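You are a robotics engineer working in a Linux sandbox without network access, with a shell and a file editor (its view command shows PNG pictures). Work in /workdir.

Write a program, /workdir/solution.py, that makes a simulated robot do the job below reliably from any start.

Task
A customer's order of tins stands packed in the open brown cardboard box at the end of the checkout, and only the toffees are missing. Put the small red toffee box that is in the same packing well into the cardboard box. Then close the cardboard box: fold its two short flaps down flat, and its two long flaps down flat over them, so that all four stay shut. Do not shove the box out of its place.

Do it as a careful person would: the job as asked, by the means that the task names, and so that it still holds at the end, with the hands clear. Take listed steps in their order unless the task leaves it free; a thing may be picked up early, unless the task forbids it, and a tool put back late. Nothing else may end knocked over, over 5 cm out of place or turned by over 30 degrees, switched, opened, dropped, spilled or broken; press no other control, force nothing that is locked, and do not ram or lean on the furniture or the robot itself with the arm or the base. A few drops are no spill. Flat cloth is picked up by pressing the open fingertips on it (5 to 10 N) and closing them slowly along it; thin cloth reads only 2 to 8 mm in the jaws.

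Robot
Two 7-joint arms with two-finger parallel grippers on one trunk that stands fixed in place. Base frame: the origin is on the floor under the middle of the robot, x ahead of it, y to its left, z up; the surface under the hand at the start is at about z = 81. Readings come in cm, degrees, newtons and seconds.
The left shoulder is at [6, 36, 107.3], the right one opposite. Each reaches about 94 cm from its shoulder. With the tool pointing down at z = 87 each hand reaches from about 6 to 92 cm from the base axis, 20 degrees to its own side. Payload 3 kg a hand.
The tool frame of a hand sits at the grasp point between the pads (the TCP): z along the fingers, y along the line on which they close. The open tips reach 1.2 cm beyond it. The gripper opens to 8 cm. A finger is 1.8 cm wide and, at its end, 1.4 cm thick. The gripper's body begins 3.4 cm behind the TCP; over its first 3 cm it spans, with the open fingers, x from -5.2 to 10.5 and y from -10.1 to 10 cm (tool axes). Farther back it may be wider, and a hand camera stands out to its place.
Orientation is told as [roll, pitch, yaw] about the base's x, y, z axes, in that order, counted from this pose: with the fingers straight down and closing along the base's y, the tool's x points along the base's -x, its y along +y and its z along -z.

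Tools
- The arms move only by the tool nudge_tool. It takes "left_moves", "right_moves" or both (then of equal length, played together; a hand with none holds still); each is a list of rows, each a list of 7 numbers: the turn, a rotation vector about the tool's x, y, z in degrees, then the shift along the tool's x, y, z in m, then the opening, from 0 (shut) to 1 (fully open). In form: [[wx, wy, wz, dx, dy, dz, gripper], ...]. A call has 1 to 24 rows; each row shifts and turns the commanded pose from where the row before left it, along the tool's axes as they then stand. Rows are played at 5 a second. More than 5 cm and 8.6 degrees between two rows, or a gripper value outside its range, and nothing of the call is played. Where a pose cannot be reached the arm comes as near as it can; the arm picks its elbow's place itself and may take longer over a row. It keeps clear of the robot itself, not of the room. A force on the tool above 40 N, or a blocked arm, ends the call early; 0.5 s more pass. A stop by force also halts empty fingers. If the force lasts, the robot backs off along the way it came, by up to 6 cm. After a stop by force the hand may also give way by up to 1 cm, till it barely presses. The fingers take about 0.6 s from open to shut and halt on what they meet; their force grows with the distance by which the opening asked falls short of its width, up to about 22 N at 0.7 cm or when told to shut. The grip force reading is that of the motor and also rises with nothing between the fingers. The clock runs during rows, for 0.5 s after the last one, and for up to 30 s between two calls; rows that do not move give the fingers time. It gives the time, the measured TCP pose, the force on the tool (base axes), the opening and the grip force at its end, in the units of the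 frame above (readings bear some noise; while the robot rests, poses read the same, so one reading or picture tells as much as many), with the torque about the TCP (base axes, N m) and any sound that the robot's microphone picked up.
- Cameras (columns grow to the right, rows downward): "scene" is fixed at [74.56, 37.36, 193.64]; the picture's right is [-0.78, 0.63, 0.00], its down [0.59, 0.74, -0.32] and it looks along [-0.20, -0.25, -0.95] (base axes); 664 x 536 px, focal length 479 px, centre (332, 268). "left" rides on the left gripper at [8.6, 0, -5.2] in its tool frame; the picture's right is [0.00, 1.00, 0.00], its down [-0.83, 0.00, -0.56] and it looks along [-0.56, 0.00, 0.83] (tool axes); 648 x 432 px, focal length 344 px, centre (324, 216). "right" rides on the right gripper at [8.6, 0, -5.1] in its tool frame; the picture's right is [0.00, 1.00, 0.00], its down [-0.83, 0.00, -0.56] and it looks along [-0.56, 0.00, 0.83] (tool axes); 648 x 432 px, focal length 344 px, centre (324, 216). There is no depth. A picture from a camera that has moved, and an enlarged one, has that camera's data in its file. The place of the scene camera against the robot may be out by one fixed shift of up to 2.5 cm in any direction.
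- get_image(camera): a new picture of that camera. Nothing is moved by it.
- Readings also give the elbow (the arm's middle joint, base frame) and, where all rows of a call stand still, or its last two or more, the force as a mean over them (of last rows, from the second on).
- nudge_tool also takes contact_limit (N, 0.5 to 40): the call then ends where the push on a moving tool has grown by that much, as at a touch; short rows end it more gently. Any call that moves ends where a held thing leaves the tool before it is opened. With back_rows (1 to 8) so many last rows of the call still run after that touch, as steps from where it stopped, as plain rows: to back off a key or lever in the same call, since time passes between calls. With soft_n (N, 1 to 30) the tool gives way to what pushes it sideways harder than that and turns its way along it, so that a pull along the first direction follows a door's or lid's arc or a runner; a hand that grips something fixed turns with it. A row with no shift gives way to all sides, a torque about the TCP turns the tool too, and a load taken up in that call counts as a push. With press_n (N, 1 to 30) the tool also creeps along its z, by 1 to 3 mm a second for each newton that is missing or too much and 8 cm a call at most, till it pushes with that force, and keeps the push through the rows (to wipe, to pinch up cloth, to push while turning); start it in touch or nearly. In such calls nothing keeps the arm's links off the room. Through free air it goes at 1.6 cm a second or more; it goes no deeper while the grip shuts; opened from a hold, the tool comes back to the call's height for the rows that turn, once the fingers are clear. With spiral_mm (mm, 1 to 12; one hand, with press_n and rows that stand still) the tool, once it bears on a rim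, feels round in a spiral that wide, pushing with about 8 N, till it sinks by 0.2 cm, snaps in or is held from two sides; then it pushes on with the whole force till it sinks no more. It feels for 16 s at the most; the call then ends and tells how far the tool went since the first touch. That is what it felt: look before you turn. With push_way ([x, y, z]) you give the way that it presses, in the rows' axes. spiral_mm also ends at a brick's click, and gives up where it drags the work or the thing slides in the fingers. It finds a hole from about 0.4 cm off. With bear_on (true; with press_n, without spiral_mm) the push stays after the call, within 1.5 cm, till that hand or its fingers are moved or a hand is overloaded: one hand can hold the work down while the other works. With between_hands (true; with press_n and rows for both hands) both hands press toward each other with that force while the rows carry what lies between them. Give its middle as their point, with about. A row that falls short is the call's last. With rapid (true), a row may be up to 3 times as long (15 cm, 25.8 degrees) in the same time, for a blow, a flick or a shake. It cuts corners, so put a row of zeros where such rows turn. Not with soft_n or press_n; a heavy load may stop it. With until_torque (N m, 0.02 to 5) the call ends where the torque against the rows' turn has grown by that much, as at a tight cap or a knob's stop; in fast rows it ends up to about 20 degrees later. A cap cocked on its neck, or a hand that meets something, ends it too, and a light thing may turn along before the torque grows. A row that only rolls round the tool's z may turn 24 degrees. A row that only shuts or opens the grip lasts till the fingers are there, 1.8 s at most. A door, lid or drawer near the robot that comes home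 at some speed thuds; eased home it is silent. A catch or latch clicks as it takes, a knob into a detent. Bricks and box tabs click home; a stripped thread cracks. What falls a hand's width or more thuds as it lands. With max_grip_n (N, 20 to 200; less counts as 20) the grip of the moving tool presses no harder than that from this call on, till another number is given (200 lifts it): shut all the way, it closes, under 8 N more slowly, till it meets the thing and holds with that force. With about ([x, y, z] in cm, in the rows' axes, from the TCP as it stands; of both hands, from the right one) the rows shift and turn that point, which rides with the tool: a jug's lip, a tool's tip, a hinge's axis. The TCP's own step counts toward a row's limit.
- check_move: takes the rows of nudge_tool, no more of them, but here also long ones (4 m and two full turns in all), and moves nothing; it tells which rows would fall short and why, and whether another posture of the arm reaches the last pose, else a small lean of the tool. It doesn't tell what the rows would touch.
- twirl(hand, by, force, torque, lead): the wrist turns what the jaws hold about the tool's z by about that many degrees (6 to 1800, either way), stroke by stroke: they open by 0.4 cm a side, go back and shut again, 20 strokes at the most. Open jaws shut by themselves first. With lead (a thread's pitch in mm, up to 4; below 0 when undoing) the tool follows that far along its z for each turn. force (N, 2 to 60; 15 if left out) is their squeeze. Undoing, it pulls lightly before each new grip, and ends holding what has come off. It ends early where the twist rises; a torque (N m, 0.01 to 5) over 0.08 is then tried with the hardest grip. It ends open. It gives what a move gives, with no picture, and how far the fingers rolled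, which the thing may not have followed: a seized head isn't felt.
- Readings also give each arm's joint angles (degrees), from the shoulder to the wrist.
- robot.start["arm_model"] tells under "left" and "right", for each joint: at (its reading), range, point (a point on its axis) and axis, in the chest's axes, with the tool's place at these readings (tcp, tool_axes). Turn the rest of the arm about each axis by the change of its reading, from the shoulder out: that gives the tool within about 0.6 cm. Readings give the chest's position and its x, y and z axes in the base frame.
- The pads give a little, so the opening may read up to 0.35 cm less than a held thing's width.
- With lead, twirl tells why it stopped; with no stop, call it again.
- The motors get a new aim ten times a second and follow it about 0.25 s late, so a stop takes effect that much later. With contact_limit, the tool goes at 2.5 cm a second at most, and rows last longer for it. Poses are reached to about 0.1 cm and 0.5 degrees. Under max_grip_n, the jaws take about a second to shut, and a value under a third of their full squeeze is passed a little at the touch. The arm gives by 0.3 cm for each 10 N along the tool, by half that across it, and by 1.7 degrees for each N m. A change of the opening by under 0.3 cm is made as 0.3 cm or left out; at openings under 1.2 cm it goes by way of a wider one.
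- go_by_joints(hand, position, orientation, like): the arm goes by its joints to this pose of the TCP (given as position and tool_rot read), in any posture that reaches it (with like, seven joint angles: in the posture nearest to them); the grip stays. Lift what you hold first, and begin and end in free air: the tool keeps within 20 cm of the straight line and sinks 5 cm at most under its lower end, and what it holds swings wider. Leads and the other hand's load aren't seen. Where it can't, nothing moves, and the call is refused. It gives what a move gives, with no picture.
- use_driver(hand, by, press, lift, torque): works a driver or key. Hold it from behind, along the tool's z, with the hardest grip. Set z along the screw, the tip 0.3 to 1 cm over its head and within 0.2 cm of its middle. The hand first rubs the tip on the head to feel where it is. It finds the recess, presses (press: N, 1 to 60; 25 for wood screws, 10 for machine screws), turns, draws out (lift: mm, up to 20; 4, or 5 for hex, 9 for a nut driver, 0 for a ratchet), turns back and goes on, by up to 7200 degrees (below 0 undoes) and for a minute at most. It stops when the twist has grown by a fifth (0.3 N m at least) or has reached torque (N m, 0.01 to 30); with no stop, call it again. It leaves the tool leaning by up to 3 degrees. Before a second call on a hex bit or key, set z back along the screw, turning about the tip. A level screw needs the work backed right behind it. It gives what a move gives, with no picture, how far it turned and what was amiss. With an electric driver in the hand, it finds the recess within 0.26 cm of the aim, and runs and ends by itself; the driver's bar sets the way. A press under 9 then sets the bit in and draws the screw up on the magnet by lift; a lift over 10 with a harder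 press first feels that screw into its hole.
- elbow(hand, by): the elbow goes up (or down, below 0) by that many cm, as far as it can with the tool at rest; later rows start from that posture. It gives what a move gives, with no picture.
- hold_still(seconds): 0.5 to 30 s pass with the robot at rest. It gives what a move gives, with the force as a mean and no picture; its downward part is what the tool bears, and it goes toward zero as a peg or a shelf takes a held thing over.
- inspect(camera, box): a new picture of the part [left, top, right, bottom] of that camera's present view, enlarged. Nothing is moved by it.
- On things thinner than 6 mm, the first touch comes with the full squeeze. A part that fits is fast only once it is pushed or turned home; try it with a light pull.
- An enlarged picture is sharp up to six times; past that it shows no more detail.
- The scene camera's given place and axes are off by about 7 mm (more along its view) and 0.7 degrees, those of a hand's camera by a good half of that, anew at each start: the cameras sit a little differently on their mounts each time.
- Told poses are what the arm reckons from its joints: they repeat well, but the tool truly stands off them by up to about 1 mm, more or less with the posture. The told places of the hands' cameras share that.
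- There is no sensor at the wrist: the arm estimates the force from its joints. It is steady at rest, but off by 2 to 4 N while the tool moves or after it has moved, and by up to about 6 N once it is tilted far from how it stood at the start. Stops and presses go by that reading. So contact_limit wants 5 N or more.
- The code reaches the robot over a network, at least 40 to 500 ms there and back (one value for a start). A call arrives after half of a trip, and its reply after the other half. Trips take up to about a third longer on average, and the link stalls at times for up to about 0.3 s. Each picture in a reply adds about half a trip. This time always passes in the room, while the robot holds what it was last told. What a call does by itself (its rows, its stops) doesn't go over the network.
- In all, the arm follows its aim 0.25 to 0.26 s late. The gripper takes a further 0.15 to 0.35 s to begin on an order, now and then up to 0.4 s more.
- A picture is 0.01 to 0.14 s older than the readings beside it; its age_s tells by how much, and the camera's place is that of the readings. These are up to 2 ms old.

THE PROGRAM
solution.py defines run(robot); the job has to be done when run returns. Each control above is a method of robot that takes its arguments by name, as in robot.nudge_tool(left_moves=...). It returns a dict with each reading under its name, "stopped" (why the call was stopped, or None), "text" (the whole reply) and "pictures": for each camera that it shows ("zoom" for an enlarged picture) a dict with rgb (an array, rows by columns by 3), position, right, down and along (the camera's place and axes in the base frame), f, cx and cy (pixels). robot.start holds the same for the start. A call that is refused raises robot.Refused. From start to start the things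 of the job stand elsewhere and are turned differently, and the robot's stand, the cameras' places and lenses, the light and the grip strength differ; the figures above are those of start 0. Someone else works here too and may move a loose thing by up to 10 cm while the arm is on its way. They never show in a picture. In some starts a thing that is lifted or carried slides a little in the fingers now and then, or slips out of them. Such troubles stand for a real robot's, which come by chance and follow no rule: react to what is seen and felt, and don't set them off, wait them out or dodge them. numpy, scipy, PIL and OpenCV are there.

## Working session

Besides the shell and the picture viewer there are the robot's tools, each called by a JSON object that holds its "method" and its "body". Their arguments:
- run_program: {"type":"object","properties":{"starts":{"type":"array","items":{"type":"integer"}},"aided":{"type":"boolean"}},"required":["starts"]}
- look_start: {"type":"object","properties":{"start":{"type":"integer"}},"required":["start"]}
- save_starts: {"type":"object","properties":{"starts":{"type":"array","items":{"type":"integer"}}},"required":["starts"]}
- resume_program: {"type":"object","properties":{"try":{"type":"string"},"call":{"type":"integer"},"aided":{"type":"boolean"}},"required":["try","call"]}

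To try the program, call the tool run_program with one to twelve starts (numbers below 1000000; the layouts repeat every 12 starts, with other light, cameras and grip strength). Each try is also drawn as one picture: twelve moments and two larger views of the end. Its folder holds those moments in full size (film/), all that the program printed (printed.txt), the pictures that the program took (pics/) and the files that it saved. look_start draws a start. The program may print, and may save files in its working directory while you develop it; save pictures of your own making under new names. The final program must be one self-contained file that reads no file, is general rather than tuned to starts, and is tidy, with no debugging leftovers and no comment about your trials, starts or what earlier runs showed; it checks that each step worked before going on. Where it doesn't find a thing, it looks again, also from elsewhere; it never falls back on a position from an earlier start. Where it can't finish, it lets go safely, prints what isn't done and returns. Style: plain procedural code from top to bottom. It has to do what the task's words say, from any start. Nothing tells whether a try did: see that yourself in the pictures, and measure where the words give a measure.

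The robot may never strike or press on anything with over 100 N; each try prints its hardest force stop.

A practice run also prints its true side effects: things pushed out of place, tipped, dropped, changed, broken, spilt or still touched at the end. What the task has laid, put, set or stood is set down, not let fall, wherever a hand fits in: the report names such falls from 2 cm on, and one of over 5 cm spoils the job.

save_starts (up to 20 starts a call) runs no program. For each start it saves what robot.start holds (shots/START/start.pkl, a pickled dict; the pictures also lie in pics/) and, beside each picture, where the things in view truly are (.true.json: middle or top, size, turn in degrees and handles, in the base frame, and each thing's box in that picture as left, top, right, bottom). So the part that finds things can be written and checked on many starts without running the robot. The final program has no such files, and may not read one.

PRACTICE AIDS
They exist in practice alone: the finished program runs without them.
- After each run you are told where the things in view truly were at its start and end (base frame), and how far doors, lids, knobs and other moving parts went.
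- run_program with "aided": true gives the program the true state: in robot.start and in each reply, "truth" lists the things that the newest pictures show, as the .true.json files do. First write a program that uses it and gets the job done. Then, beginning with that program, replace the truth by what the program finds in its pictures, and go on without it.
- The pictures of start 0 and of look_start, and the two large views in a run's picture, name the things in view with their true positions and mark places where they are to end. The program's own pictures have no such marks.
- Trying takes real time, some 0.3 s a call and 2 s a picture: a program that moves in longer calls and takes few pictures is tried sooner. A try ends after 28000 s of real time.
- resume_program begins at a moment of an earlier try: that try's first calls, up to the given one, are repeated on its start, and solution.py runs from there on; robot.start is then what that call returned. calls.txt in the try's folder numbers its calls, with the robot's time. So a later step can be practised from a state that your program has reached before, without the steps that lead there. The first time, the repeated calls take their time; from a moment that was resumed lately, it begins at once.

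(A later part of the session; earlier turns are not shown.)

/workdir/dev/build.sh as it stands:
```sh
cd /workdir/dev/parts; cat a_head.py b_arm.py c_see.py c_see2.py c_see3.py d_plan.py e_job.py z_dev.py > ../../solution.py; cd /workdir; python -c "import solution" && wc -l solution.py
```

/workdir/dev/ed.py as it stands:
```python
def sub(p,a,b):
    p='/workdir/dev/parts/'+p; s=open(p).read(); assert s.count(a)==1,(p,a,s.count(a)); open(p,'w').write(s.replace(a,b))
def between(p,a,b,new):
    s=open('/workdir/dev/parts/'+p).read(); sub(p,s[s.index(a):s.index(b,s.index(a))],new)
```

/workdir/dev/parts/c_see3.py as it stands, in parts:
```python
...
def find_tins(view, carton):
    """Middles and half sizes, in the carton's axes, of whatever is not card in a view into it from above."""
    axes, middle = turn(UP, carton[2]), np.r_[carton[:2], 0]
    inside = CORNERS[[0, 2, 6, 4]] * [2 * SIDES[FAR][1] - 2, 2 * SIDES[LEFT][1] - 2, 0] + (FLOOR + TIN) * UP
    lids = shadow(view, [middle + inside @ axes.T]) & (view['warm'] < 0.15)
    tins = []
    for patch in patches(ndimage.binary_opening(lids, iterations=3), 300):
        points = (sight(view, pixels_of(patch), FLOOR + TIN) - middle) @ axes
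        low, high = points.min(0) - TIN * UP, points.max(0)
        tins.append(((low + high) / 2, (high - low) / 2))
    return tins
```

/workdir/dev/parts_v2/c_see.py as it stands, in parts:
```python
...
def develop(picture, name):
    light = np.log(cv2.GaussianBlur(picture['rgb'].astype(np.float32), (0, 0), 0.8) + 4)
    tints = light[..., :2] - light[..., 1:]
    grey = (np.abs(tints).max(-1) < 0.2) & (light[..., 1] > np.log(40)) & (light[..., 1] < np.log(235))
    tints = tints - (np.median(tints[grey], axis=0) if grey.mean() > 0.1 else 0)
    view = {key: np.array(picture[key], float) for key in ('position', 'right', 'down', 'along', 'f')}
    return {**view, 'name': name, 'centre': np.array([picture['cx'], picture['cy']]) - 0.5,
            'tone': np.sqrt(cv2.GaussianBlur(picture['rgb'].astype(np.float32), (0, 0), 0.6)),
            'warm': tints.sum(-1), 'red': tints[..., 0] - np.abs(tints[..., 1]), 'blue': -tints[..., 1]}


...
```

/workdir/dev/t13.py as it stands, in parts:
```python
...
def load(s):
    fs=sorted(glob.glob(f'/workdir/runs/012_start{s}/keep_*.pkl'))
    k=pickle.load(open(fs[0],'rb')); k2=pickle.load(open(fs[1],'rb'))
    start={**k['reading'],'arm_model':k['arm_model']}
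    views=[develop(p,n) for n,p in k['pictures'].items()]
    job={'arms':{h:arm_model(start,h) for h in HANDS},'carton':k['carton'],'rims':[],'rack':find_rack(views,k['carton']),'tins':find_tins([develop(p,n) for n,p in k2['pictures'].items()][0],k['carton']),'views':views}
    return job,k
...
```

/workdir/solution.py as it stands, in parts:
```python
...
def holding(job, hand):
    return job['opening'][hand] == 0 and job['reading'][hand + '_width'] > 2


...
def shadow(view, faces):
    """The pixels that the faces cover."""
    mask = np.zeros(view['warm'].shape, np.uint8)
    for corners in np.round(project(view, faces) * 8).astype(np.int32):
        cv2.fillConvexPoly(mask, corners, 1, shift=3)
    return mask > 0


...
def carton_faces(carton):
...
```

```bash
cd /workdir && grep things runs/032_start63/log.txt; grep things runs/029_start51/log.txt; python - <<'E'
import pickle,numpy as np,solution as S
from PIL import Image
k=pickle.load(open('runs/032_start63/keep_02_peer.pkl','rb')); n,p=list(k['pictures'].items())[0]; v=S.develop(p,n)
o=Image.new('RGB',(1296,432)); o.paste(Image.fromarray(p['rgb']),(0,0)); o.paste(Image.fromarray(np.uint8(np.clip(v['warm']*300+60,0,255))),(648,0)); o.save('dev/a.png')
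E
```

```text
[13] things [array([ 62.9, -50.9, 102. ]), array([ 62.9, -50.9, 129. ]), array([ 63.5, -57.4, 145. ])] [[0.0, -0.0, 87.1, 17.8, 12.8, 5.5]]
[13] things [array([ 55., -65., 109.])] [[13.6, 8.0, 87.1, 3.8, 3.9, 5.5], [-12.2, 8.1, 87.1, 3.7, 3.6, 5.5], [-12.2, -7.9, 87.1, 3.6, 3.6, 5.5], [13.7, -7.9, 87.1, 3.6, 3.6, 5.5]]
```

View /workdir/dev/a.png

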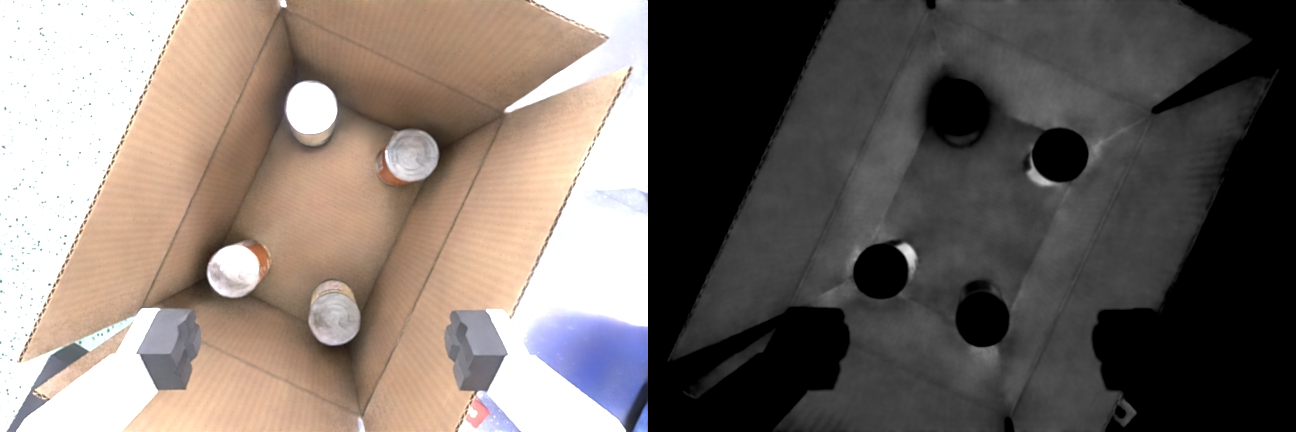

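```bash
cd /workdir && cat > dev/t22.py <<'E'
import pickle,glob,sys,numpy as np,cv2
sys.path.insert(0,'/workdir')
import solution as S
np.set_printoptions(precision=2)
for d in sorted(glob.glob('runs/029_start*'))+sorted(glob.glob('runs/032_start6*')):
    out=[]
    for f in sorted(glob.glob(d+'/keep_*.pkl'))[:2]:
        k=pickle.load(open(f,'rb'))
        for n,p in k['pictures'].items():
            light=np.log(cv2.GaussianBlur(p['rgb'].astype(np.float32),(0,0),0.8)+4); t=light[...,:2]-light[...,1:]
            grey=(np.abs(t).max(-1)<0.2)&(light[...,1]>np.log(40))&(light[...,1]<np.log(235))
            card=S.shadow(S.develop(p,n),S.carton_faces(k['carton']))
            out.append(f"{n[0]}{np.median(t[grey],0)}{np.median(t[card].sum(-1)):.2f}")
    print(d[-2:],*out)
E
python dev/t22.py | sed -E 's/ +/ /g; s/\[ /[/g; s/ \]/]/g'
```

```text
48 s[0.04 0.04]0.53 l[0.07 0.03]0.59 r[0.11 0.03]0.64 l[0.07 0.01]0.58
49 s[-0.05 0.03]0.45 l[0. -0.01]0.47 r[0.03 -0.01]0.50 l[0.01 0.02]0.47
50 s[-0.05 -0.02]0.36 l[-0.06 -0.03]0.38 r[0.01 -0.04]0.43 l[-0.01 0.]0.38
51 s[-0.04 -0.01]0.40 l[0.06 0.04]0.58 r[0.01 -0.]0.47 l[0.04 0.07]0.57
52 s[-0.02 0.]0.44 l[0. 0.]0.50 r[0.04 -0.04]0.48 l[0.02 0.02]0.48
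53 s[0.04 0.03]0.55 l[0.03 0.06]0.59 r[0.03 0.01]0.51 l[0.04 0.07]0.58
54 s[-0.05 -0.01]0.32 l[-0. 0.02]0.49 r[0.05 0.05]0.55 l[0.01 0.04]0.49
55 s[-0.01 -0.04]0.39 l[0. 0.]0.49 r[0.01 -0.03]0.42 r[0.02 -0.02]0.43
56 s[0.02 -0.]0.48 l[-0.01 0.02]0.49 r[0.01 -0.02]0.42 r[0.02 -0.02]0.46
57 s[0.04 0.02]0.53 l[0.04 0.07]0.58 r[0.02 -0.01]0.46 l[0.04 0.08]0.58
58 s[0.04 -0.01]0.49 l[0.03 -0.01]0.50 r[0.07 -0.01]0.54 l[0.02 0.02]0.49
59 s[-0.01 0.03]0.47 l[0.01 -0.]0.50 r[0.03 -0.03]0.47 l[0.02 -0.]0.49
60 s[0.02 0.04]0.54 l[0.07 0.03]0.59 r[0.03 -0.]0.50 l[0.08 0.02]0.59
61 s[0.01 0.01]0.45 l[-0.03 0.02]0.46 r[0.02 -0.]0.48 l[-0.01 0.03]0.47
63 s[0.04 -0.05]0.42 l[0. -0.06]0.36 r[-0.06 -0.05]0.34 l[0.18 0.17]0.37
65 s[-0.01 0.04]0.46 l[-0.03 0.03]0.49 r[0. -0.]0.47 l[0.01 0.04]0.48
66 s[0.02 -0.01]0.48 l[0.02 0.02]0.52 r[0.02 -0.01]0.47 l[0.03 0.03]0.52
67 s[0.04 0.]0.51 l[0.03 0.02]0.52 r[0.02 0.01]0.48 r[0.02 0.01]0.49
68 s[0.01 -0.02]0.45 l[0.01 0.02]0.52 r[0.03 -0.01]0.46 r[0.04 -0.02]0.48
69 s[0.02 0.02]0.48 l[0.06 0.05]0.60 r[0.07 0.02]0.55 l[0.05 0.07]0.59
```

```bash
cd /workdir && PYTHONPATH=dev python - <<'E'
from ed import *
sub('c_see.py',"grey = (np.abs(tints).max(-1) < 0.2) & (light[..., 1] > np.log(40))","grey = (np.abs(tints).sum(-1) < 0.23) & (light[..., 1] > np.log(40))")
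sub('c_see3.py',"""    lids = shadow(view, [middle + inside @ axes.T]) & (view['warm'] < 0.15)
""","""    within = shadow(view, [middle + inside @ axes.T])
    lids = within & (view['warm'] < np.median(view['warm'][within]) - 0.25)
""")
E
bash dev/build.sh; cat > dev/slips.py <<'E'
import re,glob,sys,numpy as np
np.set_printoptions(precision=0,suppress=True)
for f in sorted(g for p in sys.argv[1:] for g in glob.glob(f'/workdir/runs/{p}/log.txt')):
    L=open(f).read().split('\n'); c=np.array(re.search(r'C\[([^]]*)\]',L[0]).group(1).split(),float); a=np.radians(c[2]); R=np.array([[np.cos(a),-np.sin(a)],[np.sin(a),np.cos(a)]])
    T=None; pend=None; n=0
    for l in L:
        m=re.search(r' T\[([^]]*)\]',l)
        if m: T=np.array(m.group(1).split(','),float)
        if ' grip ' in l: tg=int(l[1:l.index(']')]); n+=1
        if 'left the tool' in l and '  stop' in l or 'carry stopped' in l: pend=(np.array(re.search(r' [lr] \[([^]]*)\]',l).group(1).split(),float),int(l[1:l.index(']')])-tg,n)
        if pend and '] survey' in l:
            print(f[14:25],'grip',pend[2],'after',pend[1],'s z',pend[0][2],'from',(pend[0][:2]-c[:2])@R,'to',(T[:2]-c[:2])@R,T[2]); pend=None
E
python dev/slips.py '029*' '032*'
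```

```text
1177 solution.py
029_start50 grip 1 after 7 s z 132.9 from [ -2. -37.] to [ 11. -44.] 85.0
029_start52 grip 2 after 4 s z 102.3 from [ -7. -33.] to [ -7. -33.] 85.0
029_start54 grip 1 after 3 s z 98.7 from [ -8. -36.] to [ -9. -35.] 87.0
029_start56 grip 1 after 6 s z 133.0 from [-18. -26.] to [-24. -23.] 82.6
032_start50 grip 1 after 6 s z 122.1 from [ -2. -32.] to [ 11. -30.] 83.9
032_start54 grip 2 after 4 s z 93.0 from [ -7. -30.] to [ -6. -30.] 82.6
032_start56 grip 1 after 4 s z 104.0 from [-18. -24.] to [-12. -28.] 82.6
032_start56 grip 2 after 49 s z 114.7 from [1. 0.] to [ 1. -0.] 87.6
032_start60 grip 1 after 4 s z 107.7 from [ -5. -28.] to [ -9. -35.] 82.6
032_start66 grip 1 after 8 s z 130.0 from [ -8. -32.] to [  6. -45.] 82.6
032_start66 grip 2 after 4 s z 89.0 from [ -7. -31.] to [ -8. -33.] 82.6
032_start66 grip 4 after 5 s z 105.4 from [ -7. -31.] to [ -7. -31.] 82.5
032_start66 grip 5 after 3 s z 96.5 from [ -7. -31.] to [ -7. -31.] 82.5
032_start68 grip 1 after 3 s z 100.5 from [-19. -23.] to [-18. -23.] 87.0
032_start68 grip 2 after 3 s z 99.4 from [-18. -23.] to [-17. -23.] 87.0
032_start68 grip 3 after 5 s z 110.7 from [-17. -25.] to [ -9. -27.] 82.6
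032_start68 grip 4 after 8 s z 128.3 from [ -7. -30.] to [ -7. -30.] 82.6
032_start69 grip 2 after 6 s z 128.9 from [ -5. -24.] to [-12. -26.] 82.6
032_start69 grip 3 after 55 s z 96.0 from [-3.  1.] to [-3.  1.] 87.6
```

```bash
cd /workdir && cp runs/012_start50/solution.py solution.py && cat >> solution.py <<'E'
def fold(job, k): pass
_pick = pick
def pick(job, *a):
    _pick(job, *a)
    if not holding(job, a[0]): raise SystemExit
E
python -c "import solution"
```

```text
(no output)
```

{"method": "run_program", "body": {"starts": [50,56,68], "aided": true}}

```text
start 50: the program ran to its end; ended at 78 s after 24 calls; force stops 0; side effects: none; picture: runs/033_start50/film.png
truly, at the start (base frame, cm): toffee box middle [60.1, -19.3, 87.0], turned -44.0 degrees; cardboard box middle [65.7, 14.3, 92.3], turned -5.0 degrees; sixth cardboard box right flap middle [84.9, 12.6, 110.6], turned to 5.0 degrees (shut -90.0, open 60.0); sixth cardboard box left flap middle [46.2, 16.1, 110.5], turned to 7.0 degrees (shut -90.0, open 60.0); sixth cardboard box front flap middle [64.4, 0.0, 111.0], turned to 6.0 degrees (shut -90.0, open 60.0); sixth cardboard box back flap middle [67.0, 28.5, 111.0], turned to 4.0 degrees (shut -90.0, open 60.0)
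truly, at the end (base frame, cm): toffee box middle [60.1, -18.8, 87.0], turned -43.0 degrees; cardboard box middle [65.7, 14.3, 92.3], turned -5.0 degrees; sixth cardboard box right flap middle [84.9, 12.6, 110.6], turned to 5.0 degrees (shut -90.0, open 60.0); sixth cardboard box left flap middle [46.2, 16.1, 110.5], turned to 7.0 degrees (shut -90.0, open 60.0); sixth cardboard box front flap middle [64.4, 0.0, 111.0], turned to 6.0 degrees (shut -90.0, open 60.0); sixth cardboard box back flap middle [67.0, 28.5, 111.0], turned to 4.0 degrees (shut -90.0, open 60.0)
truly, parts that move: sixth cardboard box right flap turns from -90 (shut) to 60 (open) degrees: 5 at the start, 5 to 5 on the way, 5 at the end; sixth cardboard box left flap turns from -90 (shut) to 60 (open) degrees: 7 at the start, 7 to 7 on the way, 7 at the end; sixth cardboard box front flap turns from -90 (shut) to 60 (open) degrees: 6 at the start, 6 to 6 on the way, 6 at the end; sixth cardboard box back flap turns from -90 (shut) to 60 (open) degrees: 4 at the start, 4 to 4 on the way, 4 at the end
Not done: packing the toffee box and closing the carton; it found no way there; nothing moved.

start 56: the program ran to its end; ended at 106 s after 37 calls; force stops 0; side effects: none; picture: runs/033_start56/film.png
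truly, at the start (base frame, cm): toffee box middle [42.5, -30.1, 87.0], turned 41.0 degrees; cardboard box middle [63.7, -10.2, 92.3], turned -7.0 degrees; sixth cardboard box right flap middle [82.8, -12.5, 110.6], turned to 5.0 degrees (shut -90.0, open 60.0); sixth cardboard box left flap middle [44.3, -7.9, 110.5], turned to 7.0 degrees (shut -90.0, open 60.0); sixth cardboard box front flap middle [62.0, -24.5, 111.0], turned to 6.0 degrees (shut -90.0, open 60.0); sixth cardboard box back flap middle [65.4, 3.9, 111.0], turned to 4.0 degrees (shut -90.0, open 60.0); folded carrier middle [46.3, -59.1, 108.9], turned -7.0 degrees
truly, at the end (base frame, cm): toffee box middle [64.8, -7.6, 87.6], turned 53.0 degrees; cardboard box middle [63.7, -10.2, 92.3], turned -7.0 degrees; sixth cardboard box right flap middle [82.8, -12.5, 110.6], turned to 5.0 degrees (shut -90.0, open 60.0); sixth cardboard box left flap middle [41.5, -7.5, 109.5], turned to 32.5 degrees (shut -90.0, open 60.0); sixth cardboard box front flap middle [62.0, -24.5, 111.0], turned to 6.0 degrees (shut -90.0, open 60.0); sixth cardboard box back flap middle [65.4, 3.9, 111.0], turned to 4.0 degrees (shut -90.0, open 60.0)
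truly, parts that move: sixth cardboard box right flap turns from -90 (shut) to 60 (open) degrees: 5 at the start, 5 to 5 on the way, 5 at the end; sixth cardboard box left flap turns from -90 (shut) to 60 (open) degrees: 7 at the start, 7 to 32.5 on the way, 32.5 at the end; sixth cardboard box front flap turns from -90 (shut) to 60 (open) degrees: 6 at the start, 6 to 6 on the way, 6 at the end; sixth cardboard box back flap turns from -90 (shut) to 60 (open) degrees: 4 at the start, 4 to 4 on the way, 4 at the end
The toffee box is packed and the carton is shut.

start 68: the program ran to its end; ended at 102 s after 37 calls; force stops 0; side effects: none; picture: runs/033_start68/film.png
truly, at the start (base frame, cm): toffee box middle [42.5, -30.1, 87.0], turned 41.0 degrees; cardboard box middle [63.7, -10.2, 92.3], turned -7.0 degrees; sixth cardboard box right flap middle [82.8, -12.5, 110.6], turned to 5.0 degrees (shut -90.0, open 60.0); sixth cardboard box left flap middle [44.3, -7.9, 110.5], turned to 7.0 degrees (shut -90.0, open 60.0); sixth cardboard box front flap middle [62.0, -24.5, 111.0], turned to 6.0 degrees (shut -90.0, open 60.0); sixth cardboard box back flap middle [65.4, 3.9, 111.0], turned to 4.0 degrees (shut -90.0, open 60.0); folded carrier middle [46.3, -59.1, 108.9], turned -7.0 degrees; folded carrier middle [46.0, -60.9, 108.9], turned -7.0 degrees; folded carrier middle [45.8, -62.8, 108.9], turned -7.0 degrees
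truly, at the end (base frame, cm): toffee box middle [61.5, -6.9, 87.6], turned 113.0 degrees; cardboard box middle [63.7, -10.2, 92.3], turned -7.0 degrees; sixth cardboard box right flap middle [82.8, -12.5, 110.6], turned to 5.0 degrees (shut -90.0, open 60.0); sixth cardboard box left flap middle [41.1, -7.5, 109.3], turned to 36.3 degrees (shut -90.0, open 60.0); sixth cardboard box front flap middle [62.0, -24.5, 111.0], turned to 6.0 degrees (shut -90.0, open 60.0); sixth cardboard box back flap middle [65.4, 3.9, 111.0], turned to 4.0 degrees (shut -90.0, open 60.0)
truly, parts that move: sixth cardboard box right flap turns from -90 (shut) to 60 (open) degrees: 5 at the start, 5 to 5 on the way, 5 at the end; sixth cardboard box left flap turns from -90 (shut) to 60 (open) degrees: 7 at the start, 7 to 36.3 on the way, 36.3 at the end; sixth cardboard box front flap turns from -90 (shut) to 60 (open) degrees: 6 at the start, 6 to 6 on the way, 6 at the end; sixth cardboard box back flap turns from -90 (shut) to 60 (open) degrees: 4 at the start, 4 to 4 on the way, 4 at the end
The toffee box is packed and the carton is shut.
```

```bash
cd /workdir; ls runs | tail -30; ls dev dev/parts; wc -l dev/parts/*
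```

```text
028_start45
029_start48
029_start49
029_start50
029_start51
029_start52
029_start53
029_start54
029_start55
029_start56
029_start57
029_start58
029_start59
030_start54
031_start54
032_start50
032_start54
032_start55
032_start56
032_start60
032_start61
032_start63
032_start65
032_start66
032_start67
032_start68
032_start69
033_start50
033_start56
033_start68
dev:
a.png
b.png
build.sh
common.py
d_plan_shut.py
ds.py
ed.py
good_v1.py
kin.py
kin2.py
lib0.py
log.sh
m_left0.png
m_left1.png
m_right0.png
m_right1.png
m_scene0.png
m_scene1.png
mont.py
parts
parts_v1
parts_v2
slips.py
t1.py
t10.py
t11.py
t12.py
t13.py
t14.py
t15.py
t16.py
t17.py
t18.py
t19.py
t2.py
t20.py
t21.py
t22.py
t3.py
t3lib.py
t4.py
t5.py
t6.py
t7.py
t8.py
t9.py
tr.py
v1.py
v10.py
v11.py
v2.py
v3.py
v4.py
v5.py
v6.py
v7.py
v8.py
v9.py
x_grip.py

dev/parts:
a_head.py
b_arm.py
c_see.py
c_see2.py
c_see3.py
c_truth.py
d_plan.py
e_job.py
e_job0.py
x_drop.py
x_flat.py
x_grip.py
x_look.py
x_open.py
x_probe.py
z_dev.py
  122 dev/parts/a_head.py
  224 dev/parts/b_arm.py
  145 dev/parts/c_see.py
   92 dev/parts/c_see2.py
   33 dev/parts/c_see3.py
   10 dev/parts/c_truth.py
  208 dev/parts/d_plan.py
  319 dev/parts/e_job.py
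  142 dev/parts/e_job0.py
   15 dev/parts/x_drop.py
   33 dev/parts/x_flat.py
   19 dev/parts/x_grip.py
   28 dev/parts/x_look.py
   11 dev/parts/x_open.py
   20 dev/parts/x_probe.py
   34 dev/parts/z_dev.py
 1455 total
```

```bash
cd /workdir; cat dev/parts/a_head.py dev/parts/b_arm.py
```

```text
"""Put the toffee box into the open carton, then fold the carton's four flaps shut.

Lengths are in cm and angles in degrees, in the robot's base frame. The carton is held as
[x, y, yaw, four flap angles]; a flap's angle is 0 upright, above 0 outward and -90 when shut.
"""
import itertools

import cv2
import numpy as np
from scipy import ndimage, optimize
from scipy.spatial.transform import Rotation

UP = np.array([0.0, 0.0, 1.0])
DOWN = np.diag([-1.0, 1.0, -1.0])      # tool axes with the fingers straight down
HANDS = ('left', 'right')

COUNTER = 81.0                         # height of the counter
FLOOR = COUNTER + 0.6                  # height of the carton's floor
NEAR, FAR, RIGHT, LEFT = range(4)
FLAP_NAMES = ('near short', 'far short', 'right long', 'left long')
# Each side of the carton: heading of its outward normal, distance from the middle, hinge height, half width.
SIDES = ((180, 18.7, 22.7, 13.4), (0, 18.7, 22.7, 13.4), (-90, 13.7, 23.2, 18.7), (90, 13.7, 23.2, 18.7))
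FLAP = 13.8                            # from a flap's hinge to its free edge
CARD = 0.2                             # half the thickness of the card
SHUT = -90.0
ASIDE = (36.0, 53.0)                   # angles to which a flap may be bent out of an arm's way
TIN = 11.0                             # height of a tin
RIM = 9.0                              # height of the packing well's rim
BAGS = np.array([38.0, 8.0, 40.0])     # size of the pack of blue carrier bags
# Middles and half sizes, from the foot of that pack, of the bags, their handles and the sign over them.
RACK = np.array([[[0, 0, 21], [21, 5.5, 21]], [[0, 0, 48], [12, 9, 8]], [[0, 6.5, 64], [10, 10, 12]]])
# Length, width and height of the toffee box in each of its stances.
UPRIGHT, ON_EDGE, FLAT = STANCES = np.array([[8, 3.2, 12], [12, 3.2, 8], [12, 8, 3.2]])
CORNERS = np.array(list(itertools.product((-0.5, 0.5), (-0.5, 0.5), (0, 1))))

TIP = 1.25                             # the fingertips reach this far beyond the TCP
BITE = 2.0                             # the TCP goes this far below the top of the toffee box
DESCENT = 15                           # poses on a way down from over the flaps
CAMERA = np.array([8.6, 0.0, -5.2])    # a hand's camera in tool axes; it looks 34 degrees back from the fingers
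PARKED = np.array([-5.0, -40.0, -4.0, 94.0, 10.0, 111.0, -42.0])   # an arm's joints with its hand high and looking at the work

# Balls [x, y, z, radius] in tool axes that cover the gripper, its camera and the last link.
GRIPPER = np.array([[0, y, z, 2.7] for y in np.linspace(-7.6, 7.6, 7) for z in (-6.3, -9.8)]
                   + [[0, y, -5.1, 1.5] for y in (-8.7, 8.7)] + [[0, y, -12.5, 2.7] for y in (-7, 7)]
                   + [[-3.7, 0, z, 1.9] for z in (-5.5, -7.3)] + [[9.2, 0, -6, 2.2], [6, 0, -7.4, 1.5]]
                   + [[0, 0, z, 4.7] for z in (-13.5, -18.5, -24.2)])
# Balls on the forearm: back from the wrist, sideways along the wrist's axis, radius.
FOREARM = ((0, -0.5, 5.2), (0, 4, 5.2), (0, 8, 5.2), (6, 7.7, 4.7), (12, 6, 4.7), (17, 4, 5),
           (7, 2.5, 4.5), (14, 1, 5), (22, 0, 5.8), (29, 0, 5.8))


class Unfinished(Exception):
    """A step that could not be done."""


# ---------------------------------------------------------------- geometry

def unit(v):
    v = np.asarray(v, float)
    return v / np.linalg.norm(v, axis=-1, keepdims=True)


def dot(a, b):
    return (a * b).sum(-1, keepdims=True)


def turn(axis, angle):
    """Rotation matrices about the given axes by the given angles."""
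    vectors = unit(axis) * np.asarray(angle, float)[..., None]
    return Rotation.from_rotvec(vectors.reshape(-1, 3), degrees=True).as_matrix().reshape(vectors.shape + (3,))


def half_turn(angle):
    """The angle brought within a quarter turn either way, for a thing that looks the same turned end for end."""
    return (angle + 90) % 180 - 90


def grid(*values):
    """Every combination of the values, as one array for each argument."""
    return np.array(list(itertools.product(*values)), float).T


def hinge(carton, k):
    """The middle of a flap's hinge, the outward direction and the direction of the hinge."""
    heading, distance, height, _ = SIDES[k]
    angle = np.radians(carton[2] + heading)
    out = np.array([np.cos(angle), np.sin(angle), 0.0])
    return np.array([carton[0], carton[1], COUNTER + height]) + distance * out, out, np.array([-out[1], out[0], 0.0])


def flap_axes(out, angle):
    """The direction from a flap's hinge to its edge, and the normal of its outer face."""
    angle = np.radians(angle)
    return np.sin(angle) * out + np.cos(angle) * UP, np.cos(angle) * out - np.sin(angle) * UP


def with_flap(carton, k, angle):
    carton = carton.copy()
    carton[3 + k] = angle
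    return carton


def carton_blocks(carton):
    """The walls and flaps as blocks (middle, axes, half sizes)."""
    blocks = []
    for k, (_, _, height, half) in enumerate(SIDES):
        pivot, out, along = hinge(carton, k)
        span, normal = flap_axes(out, carton[3 + k])
        blocks.append((pivot - UP * height / 2, np.column_stack([out, along, UP]), np.array([CARD, half + CARD, height / 2])))
        blocks.append((pivot + span * FLAP / 2, np.column_stack([normal, along, span]), np.array([CARD, half, FLAP / 2])))
    return blocks


def clearance(centres, radii, blocks):
    """The least distance from each set of balls to the blocks."""
    least = np.inf
    for middle, axes, half in blocks:
        beyond = np.abs((centres - middle) @ axes) - half
        least = np.minimum(least, np.linalg.norm(np.maximum(beyond, 0), axis=-1) + np.minimum(beyond.max(-1), 0))
    return (least - radii).min(-1)


# ---------------------------------------------------------------- the arms, reckoned

def arm_model(start, hand):
    model, chest = start['arm_model'][hand], np.array(start['chest position'])
    u, _, v = np.linalg.svd(np.array(model['tool_axes']).T)
    return {'at': np.array(model['at']), 'range': np.array(model['range']), 'axes': unit(model['axis']),
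            'points': np.array(model['point']) + chest, 'tcp': np.array(model['tcp']) + chest, 'tool': u @ v,
            'side': 1 if hand == 'left' else -1}


def forward(arm, joints):
    """For each row of joint angles: the TCP, the tool's axes, and each joint's point and axis."""
    rotation, shift = np.tile(np.eye(3), (len(joints), 1, 1)), np.zeros((len(joints), 3))
    points, axes = [], []
    for i in range(7):
        points.append(rotation @ arm['points'][i] + shift)
        axes.append(rotation @ arm['axes'][i])
        rotation = rotation @ turn(arm['axes'][i], joints[:, i] - arm['at'][i])
        shift = points[-1] - rotation @ arm['points'][i]
    return rotation @ arm['tcp'] + shift, rotation @ arm['tool'], np.stack(points, 1), np.stack(axes, 1)


def follow(arm, joints, position, rotation, rounds):
    """Bring the joints to the poses by the least change, as the arm does. Also tells which got there."""
    for done in range(rounds + 1):
        tcp, tool, points, axes = forward(arm, joints)
        error = np.hstack([(position - tcp) / 100, Rotation.from_matrix(rotation @ tool.transpose(0, 2, 1)).as_rotvec()])
        if done == rounds or np.abs(error).max() < 2e-4:
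            break
        slopes = np.concatenate([np.cross(axes, (tcp[:, None] - points) / 100), axes], 2)
        step = np.degrees(slopes @ np.linalg.solve(slopes.transpose(0, 2, 1) @ slopes + 1e-4 * np.eye(6), error[..., None]))[..., 0]
        joints = joints + step / np.maximum(1, np.abs(step).max(1, keepdims=True) / 20)
    inside = ((joints > arm['range'][:, 0] + 4) & (joints < arm['range'][:, 1] - 4)).all(1)
    return joints, (np.abs(error).max(1) < 2e-3) & inside & (joints[:, 3] > 34)


def posture(arm, position, rotation, swivel):
    """Elbow-up joint angles for the poses, the elbow swung sideways by about the swivel."""
    way = position - arm['points'][0]
    joints = np.tile([0.0, 25, 0, 75, 0, 70, 0], (len(position), 1))
    joints[:, 0] = -arm['side'] * np.degrees(np.arctan2(way[:, 1], way[:, 0])) - swivel
    joints[:, 2] = swivel
    _, tool, _, axes = forward(arm, joints)
    roll = dot(Rotation.from_matrix(rotation @ tool.transpose(0, 2, 1)).as_rotvec(degrees=True), axes[:, 6])[:, 0]
    lowest = arm['range'][6].mean() - 180
    joints[:, 6] = (roll - lowest) % 360 + lowest
    return follow(arm, joints, position, rotation, 20)


def arm_balls(arm, joints, extra):
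    """Middles and radii of balls that cover the arm, with the extra ones given in tool axes."""
    tcp, tool, points, axes = forward(arm, joints)
    ahead, inward = -arm['side'] * axes[:, 4], -arm['side'] * axes[:, 5]
    links = [(points[:, 4] - back * ahead + aside * inward, radius) for back, aside, radius in FOREARM]
    links += [(points[:, 3] + aside * axes[:, 3], 5.8) for aside in (-5.5, 0, 5.5)]
    on_tool = np.vstack([GRIPPER, *extra])
    centres = np.concatenate([tcp[:, None] + on_tool[:, :3] @ tool.transpose(0, 2, 1),
                              np.stack([centre for centre, _ in links], 1)], 1)
    return centres, np.r_[on_tool[:, 3], [radius for _, radius in links]]


def finger_balls(width):
    return np.array([[0, side * (width / 2 + aside), z, 1.1] for side in (-1, 1) for aside, z in ((0.6, 0.2), (1.5, -2.2))])


def lean_to_reach(arm, position, rotation):
    """Lean the tool away from the shoulder just as far as the arm needs to reach each position."""
    shoulder = arm['points'][0]
    axis = np.cross(position - shoulder, UP)
    low, high = np.zeros(position.shape[:-1]), np.full(position.shape[:-1], 64.0)

    def too_far(lean):
        z = (turn(axis, lean) @ rotation)[..., 2]
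        way = position - 20.7 * z - shoulder
        return np.linalg.norm(way - 8.8 * unit(way - dot(way, z) * z), axis=-1) > 71.1

    needed = too_far(low)
    for _ in range(7):
        middle = (low + high) / 2
        far = too_far(middle)
        low, high = np.where(far, middle, low), np.where(far, high, middle)
    lean = np.where(needed, high, 0.0)
    return turn(axis, lean) @ rotation, lean


def raised(arm, position, heights):
    """The points at these heights over each position, drawn toward the shoulder where they are out of reach."""
    way = position[:, None, :2] - arm['points'][0, :2]
    rise = np.broadcast_to(heights, (len(position), np.shape(heights)[-1]))[..., None] - arm['points'][0, 2]
    reach = np.maximum(np.linalg.norm(position - arm['points'][0], axis=1), 88.0)[:, None, None]
    way = way * np.minimum(1, np.sqrt(reach ** 2 - rise ** 2) / np.linalg.norm(way, axis=-1, keepdims=True))
    return arm['points'][0] + np.concatenate([way, rise], -1)


def rehearse(arm, positions, rotations, swivel, blocks, extras):
    """Reckon many paths of the tool (path, step, ...) with the blocks and extra balls of each step.

    Gives the joint angles at each path's start and its least clearance, -inf where the arm cannot follow it.
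    """
    first, good = posture(arm, positions[:, 0], rotations[:, 0], swivel)
    joints, room = first.copy(), np.where(good, np.inf, -np.inf)
    for step in range(positions.shape[1]):
        live = np.flatnonzero(room > -3)
        if len(live):
            joints[live], good = follow(arm, joints[live], positions[live, step], rotations[live, step], 5)
            gap = clearance(*arm_balls(arm, joints[live], extras[step]), blocks[step])
            room[live] = np.where(good, np.minimum(room[live], gap), -np.inf)
    return first, room


# ---------------------------------------------------------------- the arms, moved

def other(hand):
    return HANDS[hand == HANDS[0]]


def tool_pose(job, hand):
    reading = job['reading']
    rotation = Rotation.from_euler('xyz', reading[hand + '_tool_rot'], degrees=True).as_matrix() @ DOWN
    return np.array(reading[hand + '_position']), rotation


def joints_now(job, hand):
    return np.array(job['reading'][hand + '_joint angles'])


def holding(job, hand):
    return job['opening'][hand] == 0 and job['reading'][hand + '_width'] > 2


def obstacles(job):
    carton = job['carton']
    if carton is None:
        return []
    axes = turn(UP, carton[2])
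    tins = [(np.r_[carton[:2], 0] + axes @ middle, axes, half) for middle, half in job['tins']]
    return carton_blocks(carton) + tins + job['rack'] + job['rims']


def move(job, hand, positions, rotations, step=3.0, **limits):
    """Take the tool through the poses in rows no longer than the step. Gives why it was stopped, or None."""
    position, rotation = tool_pose(job, hand)
    rows = []
    for goal, goal_rotation in zip(positions, rotations):
        spin = Rotation.from_matrix(rotation.T @ goal_rotation).as_rotvec(degrees=True)
        count = int(np.ceil(max(np.linalg.norm(goal - position) / step, np.linalg.norm(spin) / 6, 0.1)))
        for _ in range(count):
            shift = rotation.T @ (goal - position) / count / 100
            rows.append([*(spin / count).tolist(), *shift.tolist(), job['opening'][hand]])
            rotation = rotation @ Rotation.from_rotvec(spin / count, degrees=True).as_matrix()
        position = goal
    for first in range(0, len(rows), 24):
        job['reading'] = job['robot'].nudge_tool(**{hand + '_moves': rows[first:first + 24]}, **limits)
        if job['reading']['stopped']:
            note(job, '  stop', hand)  # DEV
            return job['reading']['stopped']
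    return None


def set_grip(job, hand, width, **limits):
    """Drive the fingers to this width and give the width they have then."""
    job['opening'][hand] = float(width) / 8
    job['reading'] = job['robot'].nudge_tool(**{hand + '_moves': [[0, 0, 0, 0, 0, 0, job['opening'][hand]]] * 4}, **limits)
    return job['reading'][hand + '_width']


def open_wide(job, hand):
    """Open the fingers to their very stop, which a stroke may miss by a hair."""
    widest = max(job['robot'].start[name + '_width'] for name in HANDS)
    for width in np.linspace(5.5, 0, 14):
        if job['reading'][hand + '_width'] < widest - 0.005:
            set_grip(job, hand, width)
            set_grip(job, hand, 8)


def retrace(job, hand, positions, rotations):
    """Go back to the start of a path from wherever on it the tool is, also after a stop or two."""
    for _ in range(3):
        here = max(1, int(np.argmin(np.linalg.norm(positions - tool_pose(job, hand)[0], axis=1))))
        if not move(job, hand, positions[:here][::-1], rotations[:here][::-1]):
            return
    raise Unfinished(f'the {hand} hand was stopped on its way back')


def go(job, hand, joints, splits=2):
    """Drive the arm to these joint angles. If the robot finds no way, it goes in shorter stretches, and at last by rows."""
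    way = np.linspace(joints_now(job, hand), joints, 5)
    tcp, tool, _, _ = forward(job['arms'][hand], way[1:])
    angles = Rotation.from_matrix(tool[-1] @ DOWN).as_euler('xyz', degrees=True)
    try:
        job['reading'] = job['robot'].go_by_joints(hand=hand, position=tcp[-1].tolist(), orientation=angles.tolist(), like=joints.tolist())
    except job['robot'].Refused:
        note(job, ' refused', hand, splits, way[0], joints)  # DEV
        if not splits:
            return move(job, hand, tcp, tool)
        return go(job, hand, way[2], splits - 1) or go(job, hand, joints, splits - 1)
    if np.abs(joints_now(job, hand) - joints).max() > 10: note(job, ' posture', hand, joints, joints_now(job, hand))  # DEV
    return job['reading']['stopped']


def travel(job, hand, joints):
    """Go through free air to these joint angles, in an arch if that leaves more room. Gives why it was stopped, or None."""
    arm, now = job['arms'][hand], joints_now(job, hand)
    if np.abs(joints - now).max() < 3:
        return None
    extra = [job['holds'][hand]['balls'] if holding(job, hand) else finger_balls(job['reading'][hand + '_width'])]
    best, most = None, -np.inf
    for lift in (0, 10, 20, 30):
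        via = (now + joints) / 2 - lift * np.eye(7)[1]
        way = np.vstack([np.linspace(now, via, 13)[1:], np.linspace(via, joints, 13)[:-1]])
        room = min(4.0, clearance(*arm_balls(arm, way, extra), obstacles(job)).min())
        if room > most + 0.3:
            best, most = [via, joints] if lift else [joints], room
    if len(best) > 1 or most < 3: note(job, ' travel', hand, len(best), round(most, 1))  # DEV
    for goal in best:
        stopped = go(job, hand, goal)
        if stopped:
            return stopped
    return None


def bring(job, hand, joints):
    if travel(job, hand, joints) and travel(job, hand, joints):
        raise Unfinished(f'the way of the {hand} arm is blocked')
```

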